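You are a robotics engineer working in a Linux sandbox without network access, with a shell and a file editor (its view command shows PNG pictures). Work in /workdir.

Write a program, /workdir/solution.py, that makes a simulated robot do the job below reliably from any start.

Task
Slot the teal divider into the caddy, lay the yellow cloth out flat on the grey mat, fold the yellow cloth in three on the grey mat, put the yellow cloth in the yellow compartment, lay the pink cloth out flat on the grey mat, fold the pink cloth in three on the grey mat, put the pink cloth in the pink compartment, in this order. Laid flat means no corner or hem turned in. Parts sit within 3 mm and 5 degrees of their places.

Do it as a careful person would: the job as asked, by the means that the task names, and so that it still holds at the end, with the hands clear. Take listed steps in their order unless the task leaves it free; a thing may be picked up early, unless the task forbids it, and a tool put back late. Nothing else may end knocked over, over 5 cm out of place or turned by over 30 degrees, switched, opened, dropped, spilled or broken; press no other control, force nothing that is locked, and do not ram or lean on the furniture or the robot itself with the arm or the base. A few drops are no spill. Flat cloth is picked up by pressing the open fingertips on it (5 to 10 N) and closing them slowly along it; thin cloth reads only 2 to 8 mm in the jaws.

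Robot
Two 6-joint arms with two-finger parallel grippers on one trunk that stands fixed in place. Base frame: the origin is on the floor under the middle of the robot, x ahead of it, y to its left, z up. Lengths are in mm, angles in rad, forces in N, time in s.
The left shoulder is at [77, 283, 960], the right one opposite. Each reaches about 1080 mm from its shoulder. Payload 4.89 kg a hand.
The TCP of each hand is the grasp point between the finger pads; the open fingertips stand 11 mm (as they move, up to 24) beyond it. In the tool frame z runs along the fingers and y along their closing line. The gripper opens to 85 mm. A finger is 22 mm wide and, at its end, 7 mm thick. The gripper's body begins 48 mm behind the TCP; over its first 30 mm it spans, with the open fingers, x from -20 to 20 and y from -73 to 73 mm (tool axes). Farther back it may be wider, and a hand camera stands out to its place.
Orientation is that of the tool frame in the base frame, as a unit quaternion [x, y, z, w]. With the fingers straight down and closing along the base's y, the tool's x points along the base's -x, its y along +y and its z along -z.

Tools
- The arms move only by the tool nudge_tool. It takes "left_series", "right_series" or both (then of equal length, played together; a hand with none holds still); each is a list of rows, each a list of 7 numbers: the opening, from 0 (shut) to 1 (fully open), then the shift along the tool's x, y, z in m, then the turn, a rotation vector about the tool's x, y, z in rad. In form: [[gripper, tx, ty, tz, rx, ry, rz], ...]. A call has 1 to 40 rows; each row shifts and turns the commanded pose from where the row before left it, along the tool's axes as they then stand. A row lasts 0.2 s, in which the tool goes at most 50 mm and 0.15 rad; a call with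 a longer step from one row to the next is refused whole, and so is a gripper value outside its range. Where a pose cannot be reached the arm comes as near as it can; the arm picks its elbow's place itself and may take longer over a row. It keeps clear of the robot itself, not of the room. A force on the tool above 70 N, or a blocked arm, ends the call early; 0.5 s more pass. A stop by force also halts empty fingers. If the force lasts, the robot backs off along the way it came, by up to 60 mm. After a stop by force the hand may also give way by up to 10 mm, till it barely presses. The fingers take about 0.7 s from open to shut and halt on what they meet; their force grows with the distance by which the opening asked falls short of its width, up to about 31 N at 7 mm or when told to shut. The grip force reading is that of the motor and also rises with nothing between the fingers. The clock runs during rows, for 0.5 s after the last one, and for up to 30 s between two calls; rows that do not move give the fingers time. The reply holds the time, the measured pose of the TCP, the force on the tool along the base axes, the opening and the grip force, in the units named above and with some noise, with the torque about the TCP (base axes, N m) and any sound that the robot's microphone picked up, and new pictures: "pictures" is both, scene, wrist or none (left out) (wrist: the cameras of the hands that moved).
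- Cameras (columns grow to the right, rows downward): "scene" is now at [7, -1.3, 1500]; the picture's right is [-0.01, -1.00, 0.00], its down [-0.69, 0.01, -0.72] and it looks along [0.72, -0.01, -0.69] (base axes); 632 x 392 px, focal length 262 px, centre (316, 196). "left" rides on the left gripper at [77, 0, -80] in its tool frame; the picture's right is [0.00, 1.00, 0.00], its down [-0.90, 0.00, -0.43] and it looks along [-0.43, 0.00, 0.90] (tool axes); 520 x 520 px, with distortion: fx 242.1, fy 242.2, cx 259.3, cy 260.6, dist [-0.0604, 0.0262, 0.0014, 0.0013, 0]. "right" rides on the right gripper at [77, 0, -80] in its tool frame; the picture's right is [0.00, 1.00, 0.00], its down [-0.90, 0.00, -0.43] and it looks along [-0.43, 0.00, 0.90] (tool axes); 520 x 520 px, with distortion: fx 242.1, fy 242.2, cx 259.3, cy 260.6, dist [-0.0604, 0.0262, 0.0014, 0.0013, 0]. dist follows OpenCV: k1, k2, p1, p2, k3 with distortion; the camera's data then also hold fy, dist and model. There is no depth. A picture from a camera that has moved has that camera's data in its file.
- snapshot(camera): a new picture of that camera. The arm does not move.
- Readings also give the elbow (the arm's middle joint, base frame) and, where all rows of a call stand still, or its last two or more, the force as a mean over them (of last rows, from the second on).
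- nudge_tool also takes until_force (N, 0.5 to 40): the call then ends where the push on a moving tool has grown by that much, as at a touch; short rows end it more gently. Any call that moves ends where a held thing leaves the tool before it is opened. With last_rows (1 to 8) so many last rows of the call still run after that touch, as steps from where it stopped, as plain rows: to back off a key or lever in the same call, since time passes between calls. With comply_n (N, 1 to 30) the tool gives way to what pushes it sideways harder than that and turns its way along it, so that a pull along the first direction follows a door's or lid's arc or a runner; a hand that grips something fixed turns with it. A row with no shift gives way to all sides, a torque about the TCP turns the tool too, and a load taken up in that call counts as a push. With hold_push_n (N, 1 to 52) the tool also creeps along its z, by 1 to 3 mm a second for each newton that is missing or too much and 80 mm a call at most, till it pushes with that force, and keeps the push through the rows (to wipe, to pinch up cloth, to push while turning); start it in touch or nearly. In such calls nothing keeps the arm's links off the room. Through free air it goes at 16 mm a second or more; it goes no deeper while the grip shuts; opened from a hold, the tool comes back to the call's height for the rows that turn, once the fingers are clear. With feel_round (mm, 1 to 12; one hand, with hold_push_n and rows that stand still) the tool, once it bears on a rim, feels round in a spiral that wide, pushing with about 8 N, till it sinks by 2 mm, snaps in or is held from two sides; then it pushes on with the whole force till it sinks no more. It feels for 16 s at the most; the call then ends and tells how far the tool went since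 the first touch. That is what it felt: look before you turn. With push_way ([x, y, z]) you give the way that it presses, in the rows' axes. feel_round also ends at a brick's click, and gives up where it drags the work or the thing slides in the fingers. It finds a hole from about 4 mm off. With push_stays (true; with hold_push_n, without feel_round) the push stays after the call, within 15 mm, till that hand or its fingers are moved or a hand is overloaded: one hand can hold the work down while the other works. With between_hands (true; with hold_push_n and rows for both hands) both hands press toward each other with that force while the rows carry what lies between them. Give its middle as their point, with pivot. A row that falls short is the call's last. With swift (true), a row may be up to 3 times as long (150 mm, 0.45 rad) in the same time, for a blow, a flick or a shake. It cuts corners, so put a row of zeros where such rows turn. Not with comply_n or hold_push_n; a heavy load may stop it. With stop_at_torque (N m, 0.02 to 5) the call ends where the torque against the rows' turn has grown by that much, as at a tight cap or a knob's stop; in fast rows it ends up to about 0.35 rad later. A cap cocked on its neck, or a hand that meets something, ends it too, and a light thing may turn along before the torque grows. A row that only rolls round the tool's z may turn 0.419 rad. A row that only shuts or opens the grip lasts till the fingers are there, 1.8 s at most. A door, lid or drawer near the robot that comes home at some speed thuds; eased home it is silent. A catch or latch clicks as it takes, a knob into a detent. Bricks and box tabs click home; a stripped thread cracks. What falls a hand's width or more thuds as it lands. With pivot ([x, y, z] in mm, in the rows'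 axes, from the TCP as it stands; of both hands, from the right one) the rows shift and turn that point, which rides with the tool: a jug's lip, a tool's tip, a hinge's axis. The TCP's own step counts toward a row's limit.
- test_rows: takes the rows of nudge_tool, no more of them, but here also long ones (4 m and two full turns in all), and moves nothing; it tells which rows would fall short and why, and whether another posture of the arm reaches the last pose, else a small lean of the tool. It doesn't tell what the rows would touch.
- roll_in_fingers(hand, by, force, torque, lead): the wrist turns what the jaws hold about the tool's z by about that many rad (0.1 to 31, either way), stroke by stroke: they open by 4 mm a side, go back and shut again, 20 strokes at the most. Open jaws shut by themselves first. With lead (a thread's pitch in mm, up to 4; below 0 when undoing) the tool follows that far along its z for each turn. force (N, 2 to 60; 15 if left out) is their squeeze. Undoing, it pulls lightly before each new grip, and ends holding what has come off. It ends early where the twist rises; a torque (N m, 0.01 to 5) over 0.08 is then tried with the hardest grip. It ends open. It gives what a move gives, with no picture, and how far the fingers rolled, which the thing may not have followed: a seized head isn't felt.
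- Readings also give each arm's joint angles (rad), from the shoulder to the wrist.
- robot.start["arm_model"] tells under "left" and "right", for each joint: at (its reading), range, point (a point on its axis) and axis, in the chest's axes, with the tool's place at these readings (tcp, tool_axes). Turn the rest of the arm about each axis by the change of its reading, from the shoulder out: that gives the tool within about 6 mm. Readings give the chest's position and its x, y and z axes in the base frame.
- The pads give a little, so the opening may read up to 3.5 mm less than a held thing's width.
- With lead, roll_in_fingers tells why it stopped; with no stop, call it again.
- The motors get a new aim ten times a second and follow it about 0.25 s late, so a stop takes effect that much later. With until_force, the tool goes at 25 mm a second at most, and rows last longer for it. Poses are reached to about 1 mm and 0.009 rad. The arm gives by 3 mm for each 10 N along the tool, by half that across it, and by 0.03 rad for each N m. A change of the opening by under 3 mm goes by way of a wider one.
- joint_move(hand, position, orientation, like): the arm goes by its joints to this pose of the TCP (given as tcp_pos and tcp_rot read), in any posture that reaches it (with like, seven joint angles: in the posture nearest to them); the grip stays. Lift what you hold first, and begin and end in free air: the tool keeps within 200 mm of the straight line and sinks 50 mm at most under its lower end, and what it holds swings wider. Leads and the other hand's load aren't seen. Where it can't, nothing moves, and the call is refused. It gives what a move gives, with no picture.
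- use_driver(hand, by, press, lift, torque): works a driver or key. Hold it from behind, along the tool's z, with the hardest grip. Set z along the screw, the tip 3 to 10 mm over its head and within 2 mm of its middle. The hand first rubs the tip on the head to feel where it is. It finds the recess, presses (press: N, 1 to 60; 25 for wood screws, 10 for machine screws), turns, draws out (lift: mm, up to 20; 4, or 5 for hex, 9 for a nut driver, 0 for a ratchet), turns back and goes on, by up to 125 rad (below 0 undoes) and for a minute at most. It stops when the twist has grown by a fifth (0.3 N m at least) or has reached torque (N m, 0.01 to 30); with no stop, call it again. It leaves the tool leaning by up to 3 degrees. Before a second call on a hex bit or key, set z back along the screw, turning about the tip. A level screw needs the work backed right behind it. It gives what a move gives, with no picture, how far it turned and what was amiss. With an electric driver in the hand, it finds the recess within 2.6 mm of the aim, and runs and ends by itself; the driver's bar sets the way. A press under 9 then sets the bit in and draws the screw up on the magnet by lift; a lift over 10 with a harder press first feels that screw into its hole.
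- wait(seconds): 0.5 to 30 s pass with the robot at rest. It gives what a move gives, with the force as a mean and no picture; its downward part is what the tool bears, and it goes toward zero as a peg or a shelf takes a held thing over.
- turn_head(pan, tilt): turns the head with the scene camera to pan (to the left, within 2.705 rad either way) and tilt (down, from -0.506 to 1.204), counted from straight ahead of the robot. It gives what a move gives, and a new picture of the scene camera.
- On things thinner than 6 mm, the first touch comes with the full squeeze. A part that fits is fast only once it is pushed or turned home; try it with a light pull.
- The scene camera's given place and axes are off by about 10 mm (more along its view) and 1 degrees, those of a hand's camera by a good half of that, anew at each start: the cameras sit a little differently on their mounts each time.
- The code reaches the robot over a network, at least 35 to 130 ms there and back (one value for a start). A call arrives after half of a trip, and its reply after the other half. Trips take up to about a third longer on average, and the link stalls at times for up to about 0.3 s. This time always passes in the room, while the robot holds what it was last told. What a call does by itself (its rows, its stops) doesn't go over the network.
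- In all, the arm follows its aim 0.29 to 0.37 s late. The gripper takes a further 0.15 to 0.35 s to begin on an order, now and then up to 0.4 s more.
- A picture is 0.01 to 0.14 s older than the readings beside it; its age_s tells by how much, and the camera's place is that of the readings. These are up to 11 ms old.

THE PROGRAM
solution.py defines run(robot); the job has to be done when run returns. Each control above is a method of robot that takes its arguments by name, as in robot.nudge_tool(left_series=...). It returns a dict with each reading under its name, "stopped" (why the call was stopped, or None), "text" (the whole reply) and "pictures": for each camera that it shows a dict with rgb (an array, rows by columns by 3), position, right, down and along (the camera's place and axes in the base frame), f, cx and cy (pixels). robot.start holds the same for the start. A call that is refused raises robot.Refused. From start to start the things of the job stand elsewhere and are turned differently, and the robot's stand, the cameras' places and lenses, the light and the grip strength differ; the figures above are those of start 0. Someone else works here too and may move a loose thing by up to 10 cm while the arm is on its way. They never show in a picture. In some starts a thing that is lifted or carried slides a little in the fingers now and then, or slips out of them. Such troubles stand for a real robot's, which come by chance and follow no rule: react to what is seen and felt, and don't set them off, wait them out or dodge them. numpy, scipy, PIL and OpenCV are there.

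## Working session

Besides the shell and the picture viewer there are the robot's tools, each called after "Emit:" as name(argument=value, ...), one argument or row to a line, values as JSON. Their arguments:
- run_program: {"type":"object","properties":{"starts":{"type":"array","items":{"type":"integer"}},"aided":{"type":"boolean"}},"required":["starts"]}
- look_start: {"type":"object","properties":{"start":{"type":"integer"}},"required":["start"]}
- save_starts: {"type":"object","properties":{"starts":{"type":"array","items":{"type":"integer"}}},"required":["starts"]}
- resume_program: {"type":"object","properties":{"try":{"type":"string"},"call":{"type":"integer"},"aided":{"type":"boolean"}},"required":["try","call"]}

Start 0 reads:
time_s: 0.0
left_tcp_pos: [675.3, 360.4, 1068.3]
left_tcp_rot: [0.0, 1.0, 0.0, 0.0]
left_contact_force: [-0.1, 0.1, 0.2]
left_ft_torque: [-0.02, 0.0, 0.02]
left_grip_width: 85.2
left_grip_force: 0.1
left_joint angles: [-0.122, 0.276, 0.0, 1.445, 1.721, 1.571, -0.122]
left_elbow: [173.1, 426.4, 1368.4]
right_tcp_pos: [517.7, -214.8, 1041.1]
right_tcp_rot: [0.0, 1.0, 0.0, 0.0]
right_contact_force: [0.6, 0.6, 0.0]
right_ft_torque: [0.02, 0.0, 0.02]
right_grip_width: 85.3
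right_grip_force: 0.1
right_joint angles: [0.152, 0.012, 0.0, 1.822, 1.834, 1.571, 0.152]
right_elbow: [65.6, -412.5, 1387.4]
chest position: [-0.1, 0.2, 960.0]
chest axes: [[1.0, -0.0002, 0.0], [0.0002, 1.0, 0.0], [0.0, 0.0, 1.0]]
head pan, tilt: [-0.014, 0.768]
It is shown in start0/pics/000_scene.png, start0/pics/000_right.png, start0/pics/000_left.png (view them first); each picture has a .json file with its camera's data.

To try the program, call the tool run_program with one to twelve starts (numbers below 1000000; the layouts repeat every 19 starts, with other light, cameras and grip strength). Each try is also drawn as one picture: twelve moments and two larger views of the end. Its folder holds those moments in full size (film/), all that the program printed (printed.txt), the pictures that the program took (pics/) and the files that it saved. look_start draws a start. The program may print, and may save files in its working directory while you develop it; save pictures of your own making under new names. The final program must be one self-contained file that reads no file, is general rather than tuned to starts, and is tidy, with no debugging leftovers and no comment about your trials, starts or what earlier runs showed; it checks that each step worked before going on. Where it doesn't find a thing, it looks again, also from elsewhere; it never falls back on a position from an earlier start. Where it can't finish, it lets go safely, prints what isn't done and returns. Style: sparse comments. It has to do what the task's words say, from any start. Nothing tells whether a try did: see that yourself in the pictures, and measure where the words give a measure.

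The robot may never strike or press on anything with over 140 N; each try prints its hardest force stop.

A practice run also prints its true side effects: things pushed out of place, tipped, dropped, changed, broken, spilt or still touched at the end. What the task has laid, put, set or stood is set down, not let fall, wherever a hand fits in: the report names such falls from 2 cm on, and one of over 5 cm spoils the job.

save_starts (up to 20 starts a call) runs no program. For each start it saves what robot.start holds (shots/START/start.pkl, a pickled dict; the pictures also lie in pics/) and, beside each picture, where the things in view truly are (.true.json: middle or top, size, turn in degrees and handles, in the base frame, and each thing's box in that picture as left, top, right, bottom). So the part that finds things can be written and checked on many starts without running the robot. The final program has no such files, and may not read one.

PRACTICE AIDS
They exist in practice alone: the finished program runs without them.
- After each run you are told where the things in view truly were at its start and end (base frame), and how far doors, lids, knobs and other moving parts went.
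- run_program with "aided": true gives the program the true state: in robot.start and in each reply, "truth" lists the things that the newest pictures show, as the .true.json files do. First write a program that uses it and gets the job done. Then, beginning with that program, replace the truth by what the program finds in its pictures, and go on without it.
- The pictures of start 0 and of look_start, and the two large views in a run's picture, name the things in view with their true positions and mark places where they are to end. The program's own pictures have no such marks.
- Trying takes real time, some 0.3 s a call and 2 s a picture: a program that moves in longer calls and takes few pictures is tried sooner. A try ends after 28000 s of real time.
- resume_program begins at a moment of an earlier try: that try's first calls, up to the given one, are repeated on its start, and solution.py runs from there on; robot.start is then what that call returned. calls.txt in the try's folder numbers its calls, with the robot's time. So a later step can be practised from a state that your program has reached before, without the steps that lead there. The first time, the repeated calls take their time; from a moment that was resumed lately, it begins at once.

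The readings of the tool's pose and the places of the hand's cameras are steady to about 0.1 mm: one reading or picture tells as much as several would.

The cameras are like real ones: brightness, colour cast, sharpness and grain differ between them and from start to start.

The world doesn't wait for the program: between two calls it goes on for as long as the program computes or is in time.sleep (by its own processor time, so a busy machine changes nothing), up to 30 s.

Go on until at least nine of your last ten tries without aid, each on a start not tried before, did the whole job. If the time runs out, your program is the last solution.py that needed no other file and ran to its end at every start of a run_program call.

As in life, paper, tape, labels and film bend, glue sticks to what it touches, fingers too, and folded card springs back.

```bash
cd /workdir; ls -laR . | head -50; cat start0/pics/*.json; nproc; free -g; python3 -V
```

```text
.:
total 16
drwxr-xr-x  4 agent agent 4096 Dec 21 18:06 .
drwxr-xr-x 22 root  root  4096 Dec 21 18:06 ..
drwxr-xr-x  2 agent agent 4096 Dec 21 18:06 pics
drwxr-xr-x  3 agent agent 4096 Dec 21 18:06 start0

./pics:
total 8
drwxr-xr-x 2 agent agent 4096 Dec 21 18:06 .
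drwxr-xr-x 4 agent agent 4096 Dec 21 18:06 ..

./start0:
total 12
drwxr-xr-x 3 agent agent 4096 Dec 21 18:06 .
drwxr-xr-x 4 agent agent 4096 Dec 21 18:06 ..
drwxr-xr-x 2 agent agent 4096 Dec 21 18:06 pics

./start0/pics:
total 984
drwxr-xr-x 2 agent agent   4096 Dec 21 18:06 .
drwxr-xr-x 3 agent agent   4096 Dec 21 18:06 ..
-rw-r--r-- 1 agent agent    271 Jan  1  1970 000_left.json
-rw-r--r-- 1 agent agent 324967 Jan  1  1970 000_left.png
-rw-r--r-- 1 agent agent    273 Jan  1  1970 000_right.json
-rw-r--r-- 1 agent agent 331721 Jan  1  1970 000_right.png
-rw-r--r-- 1 agent agent    194 Jan  1  1970 000_scene.json
-rw-r--r-- 1 agent agent 326199 Jan  1  1970 000_scene.png
{"position": [598.3, 361.0, 1147.6], "right": [0.0003, 1.0, -0.002], "down": [0.9022, 0.0005, 0.4314], "along": [0.4314, -0.0019, -0.9022], "f": 242.1, "cx": 259.3, "cy": 260.6, "fy": 242.2, "dist": [-0.0604, 0.0262, 0.0014, 0.0013, 0], "model": "radial", "age_s": 0.028}{"position": [440.7, -215.3, 1119.9], "right": [0.0003, 1.0, -0.0015], "down": [0.9022, 0.0004, 0.4314], "along": [0.4314, -0.0016, -0.9022], "f": 242.1, "cx": 259.3, "cy": 260.6, "fy": 242.2, "dist": [-0.0604, 0.0262, 0.0014, 0.0013, 0], "model": "radial", "age_s": 0.033}{"position": [7.0, -1.3, 1500.0], "right": [-0.0143, -0.9999, 0.0], "down": [-0.6944, 0.0099, -0.7195], "along": [0.7195, -0.0103, -0.6945], "f": 262.5, "cx": 316.0, "cy": 196.0, "age_s": 0.033}2
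               total        used        free      shared  buff/cache   available
Mem:               3           0           3           0           0           3
Swap:              0           0           0
Python 3.13.15
```

View /workdir/start0/pics/000_scene.png

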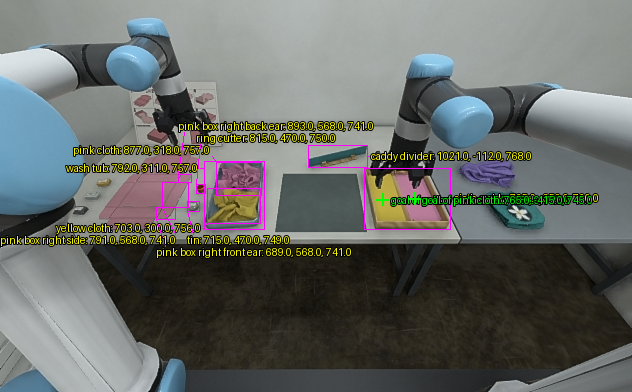

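View /workdir/start0/pics/000_right.png

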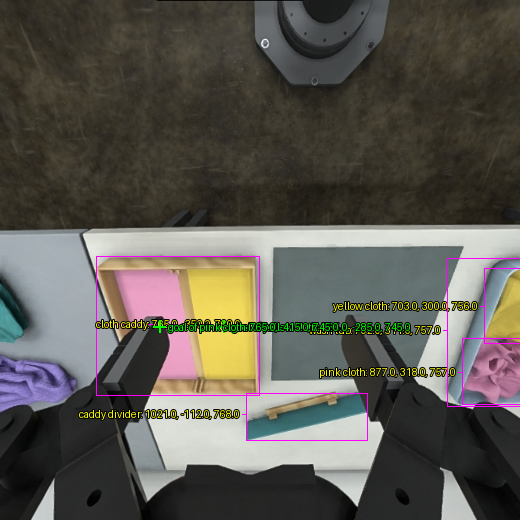

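View /workdir/start0/pics/000_left.png

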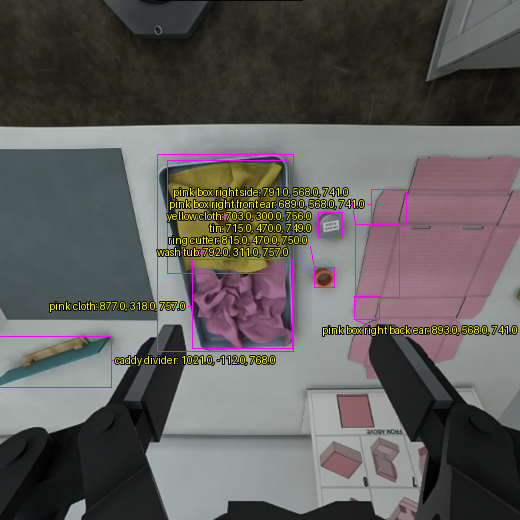

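Emit:
save_starts(
  starts=[0,1,2,3,4,5,6,7,8,9,10,11,12,13,14,15,16,17,18],
)

```text
shots/0: start.pkl, pics/000_scene.true.json, pics/000_right.true.json, pics/000_left.true.json
shots/1: start.pkl, pics/000_scene.true.json, pics/000_right.true.json, pics/000_left.true.json
shots/2: start.pkl, pics/000_scene.true.json, pics/000_right.true.json, pics/000_left.true.json
shots/3: start.pkl, pics/000_scene.true.json, pics/000_right.true.json, pics/000_left.true.json
shots/4: start.pkl, pics/000_scene.true.json, pics/000_right.true.json, pics/000_left.true.json
shots/5: start.pkl, pics/000_scene.true.json, pics/000_right.true.json, pics/000_left.true.json
shots/6: start.pkl, pics/000_scene.true.json, pics/000_right.true.json, pics/000_left.true.json
shots/7: start.pkl, pics/000_scene.true.json, pics/000_right.true.json, pics/000_left.true.json
shots/8: start.pkl, pics/000_scene.true.json, pics/000_right.true.json, pics/000_left.true.json
shots/9: start.pkl, pics/000_scene.true.json, pics/000_right.true.json, pics/000_left.true.json
shots/10: start.pkl, pics/000_scene.true.json, pics/000_right.true.json, pics/000_left.true.json
shots/11: start.pkl, pics/000_scene.true.json, pics/000_right.true.json, pics/000_left.true.json
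shots/12: start.pkl, pics/000_scene.true.json, pics/000_right.true.json, pics/000_left.true.json
shots/13: start.pkl, pics/000_scene.true.json, pics/000_right.true.json, pics/000_left.true.json
shots/14: start.pkl, pics/000_scene.true.json, pics/000_right.true.json, pics/000_left.true.json
shots/15: start.pkl, pics/000_scene.true.json, pics/000_right.true.json, pics/000_left.true.json
shots/16: start.pkl, pics/000_scene.true.json, pics/000_right.true.json, pics/000_left.true.json
shots/17: start.pkl, pics/000_scene.true.json, pics/000_right.true.json, pics/000_left.true.json
shots/18: start.pkl, pics/000_scene.true.json, pics/000_right.true.json, pics/000_left.true.json
```

```bash
cd /workdir; ls -R shots/0; for f in shots/0/pics/*.true.json; do echo $f; cat $f; echo; done; python3 -c "
import pickle
d=pickle.load(open('shots/0/start.pkl','rb'))
for k,v in d.items():
    if k=='pictures':
        for c,p in v.items(): print(c,{a:(b if a!='rgb' else b.shape) for a,b in p.items()})
    else: print(k,repr(v))
"; pip list 2>/dev/null
```

```text
shots/0:
pics
start.pkl

shots/0/pics:
000_left.json
000_left.png
000_left.true.json
000_right.json
000_right.png
000_right.true.json
000_scene.json
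000_scene.png
000_scene.true.json
shots/0/pics/000_left.true.json
{"time_s": 0.0, "things": [{"name": "caddy divider", "centre": [1021.0, -112.0, 768.0], "size": [298.0, 5.0, 45.0], "yaw": -69.0, "tilt": 0, "foot_top_z": [746.0, 791.0], "box": [-2, 336, 111, 387]}, {"name": "yellow cloth", "centre": [703.0, 300.0, 756.0], "corners": [[799.0, 220.0, 758.0], [777.0, 402.0, 763.0], [617.0, 388.0, 745.0], [636.0, 207.0, 745.0]], "top_z": 789.0, "box": [167, 160, 289, 273]}, {"name": "grey mat", "top": [760.0, -25.0, 742.0], "size": [326.0, 326.0], "yaw": -90.0}, {"name": "yellow compartment", "top": [765.0, -285.0, 745.0], "size": [120.0, 294.0], "yaw": -90.0}, {"name": "pink cloth", "centre": [877.0, 318.0, 757.0], "corners": [[973.0, 267.0, 745.0], [960.0, 409.0, 756.0], [780.0, 400.0, 745.0], [800.0, 233.0, 745.0]], "top_z": 787.0, "box": [192, 259, 292, 348]}, {"name": "pink compartment", "top": [765.0, -415.0, 745.0], "size": [120.0, 294.0], "yaw": -90.0}, {"name": "tin", "centre": [715.0, 470.0, 749.0], "size": [38.0, 38.0, 19.0], "yaw": -78.0, "tilt": 0, "foot_top_z": [740.0, 759.0], "box": [318, 212, 342, 237]}, {"name": "wash tub", "centre": [792.0, 311.0, 757.0], "size": [190.0, 360.0, 35.0], "yaw": -85.0, "tilt": 0, "foot_top_z": [740.0, 775.0], "box": [157, 154, 293, 351]}, {"name": "ring cutter", "centre": [815.0, 470.0, 750.0], "size": [36.0, 36.0, 20.0], "yaw": -90.0, "tilt": 0, "foot_top_z": [740.0, 760.0], "box": [314, 267, 334, 287]}, {"name": "pink box right front ear", "centre": [689.0, 568.0, 741.0], "handles": [[666.0, 573.0, 741.0]], "moves": "turns", "axis": [0.0, 1.0, 0.0], "pivot": [718.0, 568.0, 741.0], "now": -0.0, "shut_open": [90.0, 0.0], "box": [371, 189, 406, 225]}, {"name": "pink box right side", "centre": [791.0, 568.0, 741.0], "moves": "turns",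 "axis": [-1.0, 0.0, 0.0], "pivot": [791.0, 593.0, 741.0], "now": 0.0, "shut_open": [90.0, 0.0], "box": [355, 224, 399, 297]}, {"name": "cloth caddy", "centre": [765.0, -350.0, 760.0], "size": [260.0, 310.0, 40.0], "yaw": -90.0, "tilt": 0, "foot_top_z": [740.0, 780.0]}, {"name": "pink box right back ear", "centre": [893.0, 568.0, 741.0], "handles": [[914.0, 573.0, 741.0]], "moves": "turns", "axis": [0.0, -1.0, 0.0], "pivot": [865.0, 568.0, 741.0], "now": 0.0, "shut_open": [90.0, 0.0], "box": [354, 296, 379, 319]}]}
shots/0/pics/000_right.true.json
{"time_s": 0.0, "things": [{"name": "caddy divider", "centre": [1021.0, -112.0, 768.0], "size": [298.0, 5.0, 45.0], "yaw": -69.0, "tilt": 0, "foot_top_z": [746.0, 791.0], "box": [246, 393, 367, 440]}, {"name": "yellow cloth", "centre": [703.0, 300.0, 756.0], "corners": [[799.0, 220.0, 758.0], [777.0, 402.0, 763.0], [617.0, 388.0, 745.0], [636.0, 207.0, 745.0]], "top_z": 789.0, "box": [484, 268, 523, 343]}, {"name": "grey mat", "top": [760.0, -25.0, 742.0], "size": [326.0, 326.0], "yaw": -90.0}, {"name": "yellow compartment", "top": [765.0, -285.0, 745.0], "size": [120.0, 294.0], "yaw": -90.0}, {"name": "pink cloth", "centre": [877.0, 318.0, 757.0], "corners": [[973.0, 267.0, 745.0], [960.0, 409.0, 756.0], [780.0, 400.0, 745.0], [800.0, 233.0, 745.0]], "top_z": 787.0, "box": [462, 338, 524, 404]}, {"name": "pink compartment", "top": [765.0, -415.0, 745.0], "size": [120.0, 294.0], "yaw": -90.0}, {"name": "tin", "centre": [715.0, 470.0, 749.0], "size": [38.0, 38.0, 19.0], "yaw": -78.0, "tilt": 0, "foot_top_z": [740.0, 759.0]}, {"name": "wash tub", "centre": [792.0, 311.0, 757.0], "size": [190.0, 360.0, 35.0], "yaw": -85.0, "tilt": 0, "foot_top_z": [740.0, 775.0], "box": [447, 258, 524, 406]}, {"name": "ring cutter", "centre": [815.0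, 470.0, 750.0], "size": [36.0, 36.0, 20.0], "yaw": -90.0, "tilt": 0, "foot_top_z": [740.0, 760.0]}, {"name": "pink box right front ear", "centre": [689.0, 568.0, 741.0], "handles": [[666.0, 573.0, 741.0]], "moves": "turns", "axis": [0.0, 1.0, 0.0], "pivot": [718.0, 568.0, 741.0], "now": -0.0, "shut_open": [90.0, 0.0]}, {"name": "pink box right side", "centre": [791.0, 568.0, 741.0], "moves": "turns", "axis": [-1.0, 0.0, 0.0], "pivot": [791.0, 593.0, 741.0], "now": 0.0, "shut_open": [90.0, 0.0]}, {"name": "cloth caddy", "centre": [765.0, -350.0, 760.0], "size": [260.0, 310.0, 40.0], "yaw": -90.0, "tilt": 0, "foot_top_z": [740.0, 780.0], "box": [96, 256, 259, 395]}, {"name": "pink box right back ear", "centre": [893.0, 568.0, 741.0], "handles": [[914.0, 573.0, 741.0]], "moves": "turns", "axis": [0.0, -1.0, 0.0], "pivot": [865.0, 568.0, 741.0], "now": 0.0, "shut_open": [90.0, 0.0]}]}
shots/0/pics/000_scene.true.json
{"time_s": 0.0, "things": [{"name": "caddy divider", "centre": [1021.0, -112.0, 768.0], "size": [298.0, 5.0, 45.0], "yaw": -69.0, "tilt": 0, "foot_top_z": [746.0, 791.0], "box": [308, 145, 367, 167]}, {"name": "yellow cloth", "centre": [703.0, 300.0, 756.0], "corners": [[799.0, 220.0, 758.0], [777.0, 402.0, 763.0], [617.0, 388.0, 745.0], [636.0, 207.0, 745.0]], "top_z": 789.0, "box": [207, 188, 260, 223]}, {"name": "grey mat", "top": [760.0, -25.0, 742.0], "size": [326.0, 326.0], "yaw": -90.0}, {"name": "yellow compartment", "top": [765.0, -285.0, 745.0], "size": [120.0, 294.0], "yaw": -90.0}, {"name": "pink cloth", "centre": [877.0, 318.0, 757.0], "corners": [[973.0, 267.0, 745.0], [960.0, 409.0, 756.0], [780.0, 400.0, 745.0], [800.0, 233.0, 745.0]], "top_z": 787.0, "box": [216, 162, 261, 195]}, {"name": "pink compartment", "top": [765.0, -415.0, 745.0], "size":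 [120.0, 294.0], "yaw": -90.0}, {"name": "tin", "centre": [715.0, 470.0, 749.0], "size": [38.0, 38.0, 19.0], "yaw": -78.0, "tilt": 0, "foot_top_z": [740.0, 759.0], "box": [187, 201, 199, 211]}, {"name": "wash tub", "centre": [792.0, 311.0, 757.0], "size": [190.0, 360.0, 35.0], "yaw": -85.0, "tilt": 0, "foot_top_z": [740.0, 775.0], "box": [204, 161, 264, 229]}, {"name": "ring cutter", "centre": [815.0, 470.0, 750.0], "size": [36.0, 36.0, 20.0], "yaw": -90.0, "tilt": 0, "foot_top_z": [740.0, 760.0], "box": [196, 184, 205, 193]}, {"name": "pink box right front ear", "centre": [689.0, 568.0, 741.0], "handles": [[666.0, 573.0, 741.0]], "moves": "turns", "axis": [0.0, 1.0, 0.0], "pivot": [718.0, 568.0, 741.0], "now": -0.0, "shut_open": [90.0, 0.0], "box": [156, 207, 175, 219]}, {"name": "pink box right side", "centre": [791.0, 568.0, 741.0], "moves": "turns", "axis": [-1.0, 0.0, 0.0], "pivot": [791.0, 593.0, 741.0], "now": 0.0, "shut_open": [90.0, 0.0], "box": [162, 182, 188, 207]}, {"name": "cloth caddy", "centre": [765.0, -350.0, 760.0], "size": [260.0, 310.0, 40.0], "yaw": -90.0, "tilt": 0, "foot_top_z": [740.0, 780.0], "box": [364, 168, 450, 229]}, {"name": "pink box right back ear", "centre": [893.0, 568.0, 741.0], "handles": [[914.0, 573.0, 741.0]], "moves": "turns", "axis": [0.0, -1.0, 0.0], "pivot": [865.0, 568.0, 741.0], "now": 0.0, "shut_open": [90.0, 0.0], "box": [178, 174, 191, 182]}]}
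stopped None
text 'time_s: 0.0\nleft_tcp_pos: [675.3, 360.4, 1068.3]\nleft_tcp_rot: [0.0, 1.0, 0.0, 0.0]\nleft_contact_force: [-0.1, 0.1, 0.2]\nleft_ft_torque: [-0.02, 0.0, 0.02]\nleft_grip_width: 85.2\nleft_grip_force: 0.1\nleft_joint angles: [-0.122, 0.276, 0.0, 1.445, 1.721, 1.571, -0.122]\nleft_elbow: [173.1, 426.4, 1368.4]\nright_tcp_pos: [517.7, -214.8, 1041.1]\nright_tcp_rot: [0.0, 1.0, 0.0, 0.0]\nright_contact_force: [0.6, 0.6, 0.0]\nright_ft_torque: [0.02, 0.0, 0.02]\nright_grip_width: 85.3\nright_grip_force: 0.1\nright_joint angles: [0.152, 0.012, 0.0, 1.822, 1.834, 1.571, 0.152]\nright_elbow: [65.6, -412.5, 1387.4]\nchest position: [-0.1, 0.2, 960.0]\nchest axes: [[1.0, -0.0002, 0.0], [0.0002, 1.0, 0.0], [0.0, 0.0, 1.0]]\nhead pan, tilt: [-0.014, 0.768]'
time_s 0.0
left_tcp_pos [675.3, 360.4, 1068.3]
left_tcp_rot [0.0, 1.0, 0.0, 0.0]
left_contact_force [-0.1, 0.1, 0.2]
left_ft_torque [-0.02, 0.0, 0.02]
left_grip_width 85.2
left_grip_force 0.1
left_joint angles [-0.122, 0.276, 0.0, 1.445, 1.721, 1.571, -0.122]
left_elbow [173.1, 426.4, 1368.4]
right_tcp_pos [517.7, -214.8, 1041.1]
right_tcp_rot [0.0, 1.0, 0.0, 0.0]
right_contact_force [0.6, 0.6, 0.0]
right_ft_torque [0.02, 0.0, 0.02]
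right_grip_width 85.3
right_grip_force 0.1
right_joint angles [0.152, 0.012, 0.0, 1.822, 1.834, 1.571, 0.152]
right_elbow [65.6, -412.5, 1387.4]
chest position [-0.1, 0.2, 960.0]
chest axes [[1.0, -0.0002, 0.0], [0.0002, 1.0, 0.0], [0.0, 0.0, 1.0]]
head pan, tilt [-0.014, 0.768]
scene {'position': array([ 7.0e+00, -1.3e+00,  1.5e+03]), 'right': array([-0.0143, -0.9999,  0.    ]), 'down': array([-0.6944,  0.0099, -0.7195]), 'along': array([ 0.7195, -0.0103, -0.6945]), 'f': 262.5, 'cx': 316.0, 'cy': 196.0, 'age_s': 0.033, 'rgb': (392, 632, 3)}
right {'position': array([ 440.7, -215.3, 1119.9]), 'right': array([ 3.0e-04,  1.0e+00, -1.5e-03]), 'down': array([9.022e-01, 4.000e-04, 4.314e-01]), 'along': array([ 0.4314, -0.0016, -0.9022]), 'f': 242.1, 'cx': 259.3, 'cy': 260.6, 'fy': 242.2, 'dist': array([-0.0604,  0.0262,  0.0014,  0.0013,  0.    ]), 'model': 'radial', 'age_s': 0.033, 'rgb': (520, 520, 3)}
left {'position': array([ 598.3,  361. , 1147.6]), 'right': array([ 3.e-04,  1.e+00, -2.e-03]), 'down': array([9.022e-01, 5.000e-04, 4.314e-01]), 'along': array([ 0.4314, -0.0019, -0.9022]), 'f': 242.1, 'cx': 259.3, 'cy': 260.6, 'fy': 242.2, 'dist': array([-0.0604,  0.0262,  0.0014,  0.0013,  0.    ]), 'model': 'radial', 'age_s': 0.028, 'rgb': (520, 520, 3)}
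arm_model {'left': {'at': [-0.12235, 0.27559, 0.0, 1.44566, 1.72124, 1.5708, -0.12252], 'range': [[-2.96706, 2.96706], [-1.65806, 1.95477], [0.0, 0.0], [0.03491, 2.86234], [-1.15192, 4.76475], [-2.96706, 2.96706], [-3.05433, 3.05433]], 'point': [[60.0, 420.0, 0.0], [76.8, 283.0, 0.0], [76.8, 283.0, 0.0], [175.7, 427.2, 409.0], [560.3, 474.4, 350.2], [575.8, 348.4, 350.2], [675.1, 360.6, 250.2]], 'axis': [[0.0, 0.0, -1.0], [-0.122, 0.9925, 0.0], [0.0, 0.0, 0.0], [-0.122, 0.9925, 0.0], [0.122, -0.9925, 0.0], [0.9925, 0.122, 0.0001], [-0.0001, 0.0001, 1.0]], 'slides': [False, False, False, False, False, False, False], 'tcp': [675.1, 360.6, 108.2], 'tool_axes': [[-1.0, 0.0002, -0.0001], [0.0002, 1.0, -0.0001], [0.0001, -0.0001, -1.0]]}, 'right': {'at': [0.15115, 0.01169, 0.0, 1.82247, 1.83469, 1.57062, 0.15149], 'range': [[-2.96706, 2.96706], [-1.65806, 1.95477], [0.0, 0.0], [0.03491, 2.86234], [-1.15192, 4.76475], [-2.96706, 2.96706], [-3.05433, 3.05433]], 'point': [[60.0, -420.0, 0.0], [39.2, -283.6, 0.0], [39.2, -283.6, 0.0], [63.9, -412.3, 425.0], [438.0, -355.3, 322.9], [418.9, -229.8, 322.9], [517.8, -214.7, 222.9]], 'axis': [[0.0, 0.0, 1.0], [-0.1506, 0.9886, 0.0], [0.0, 0.0, 0.0], [-0.1506, 0.9886, 0.0], [0.1506, -0.9886, 0.0], [-0.9886, -0.1506, -0.0003], [0.0003, 0.0003, -1.0]], 'slides': [False, False, False, False, False, False, False], 'tcp': [517.8, -214.6, 80.8], 'tool_axes': [[-1.0, 0.0003, -0.0003], [0.0003, 1.0, 0.0003], [0.0003, 0.0003, -1.0]]}}
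```

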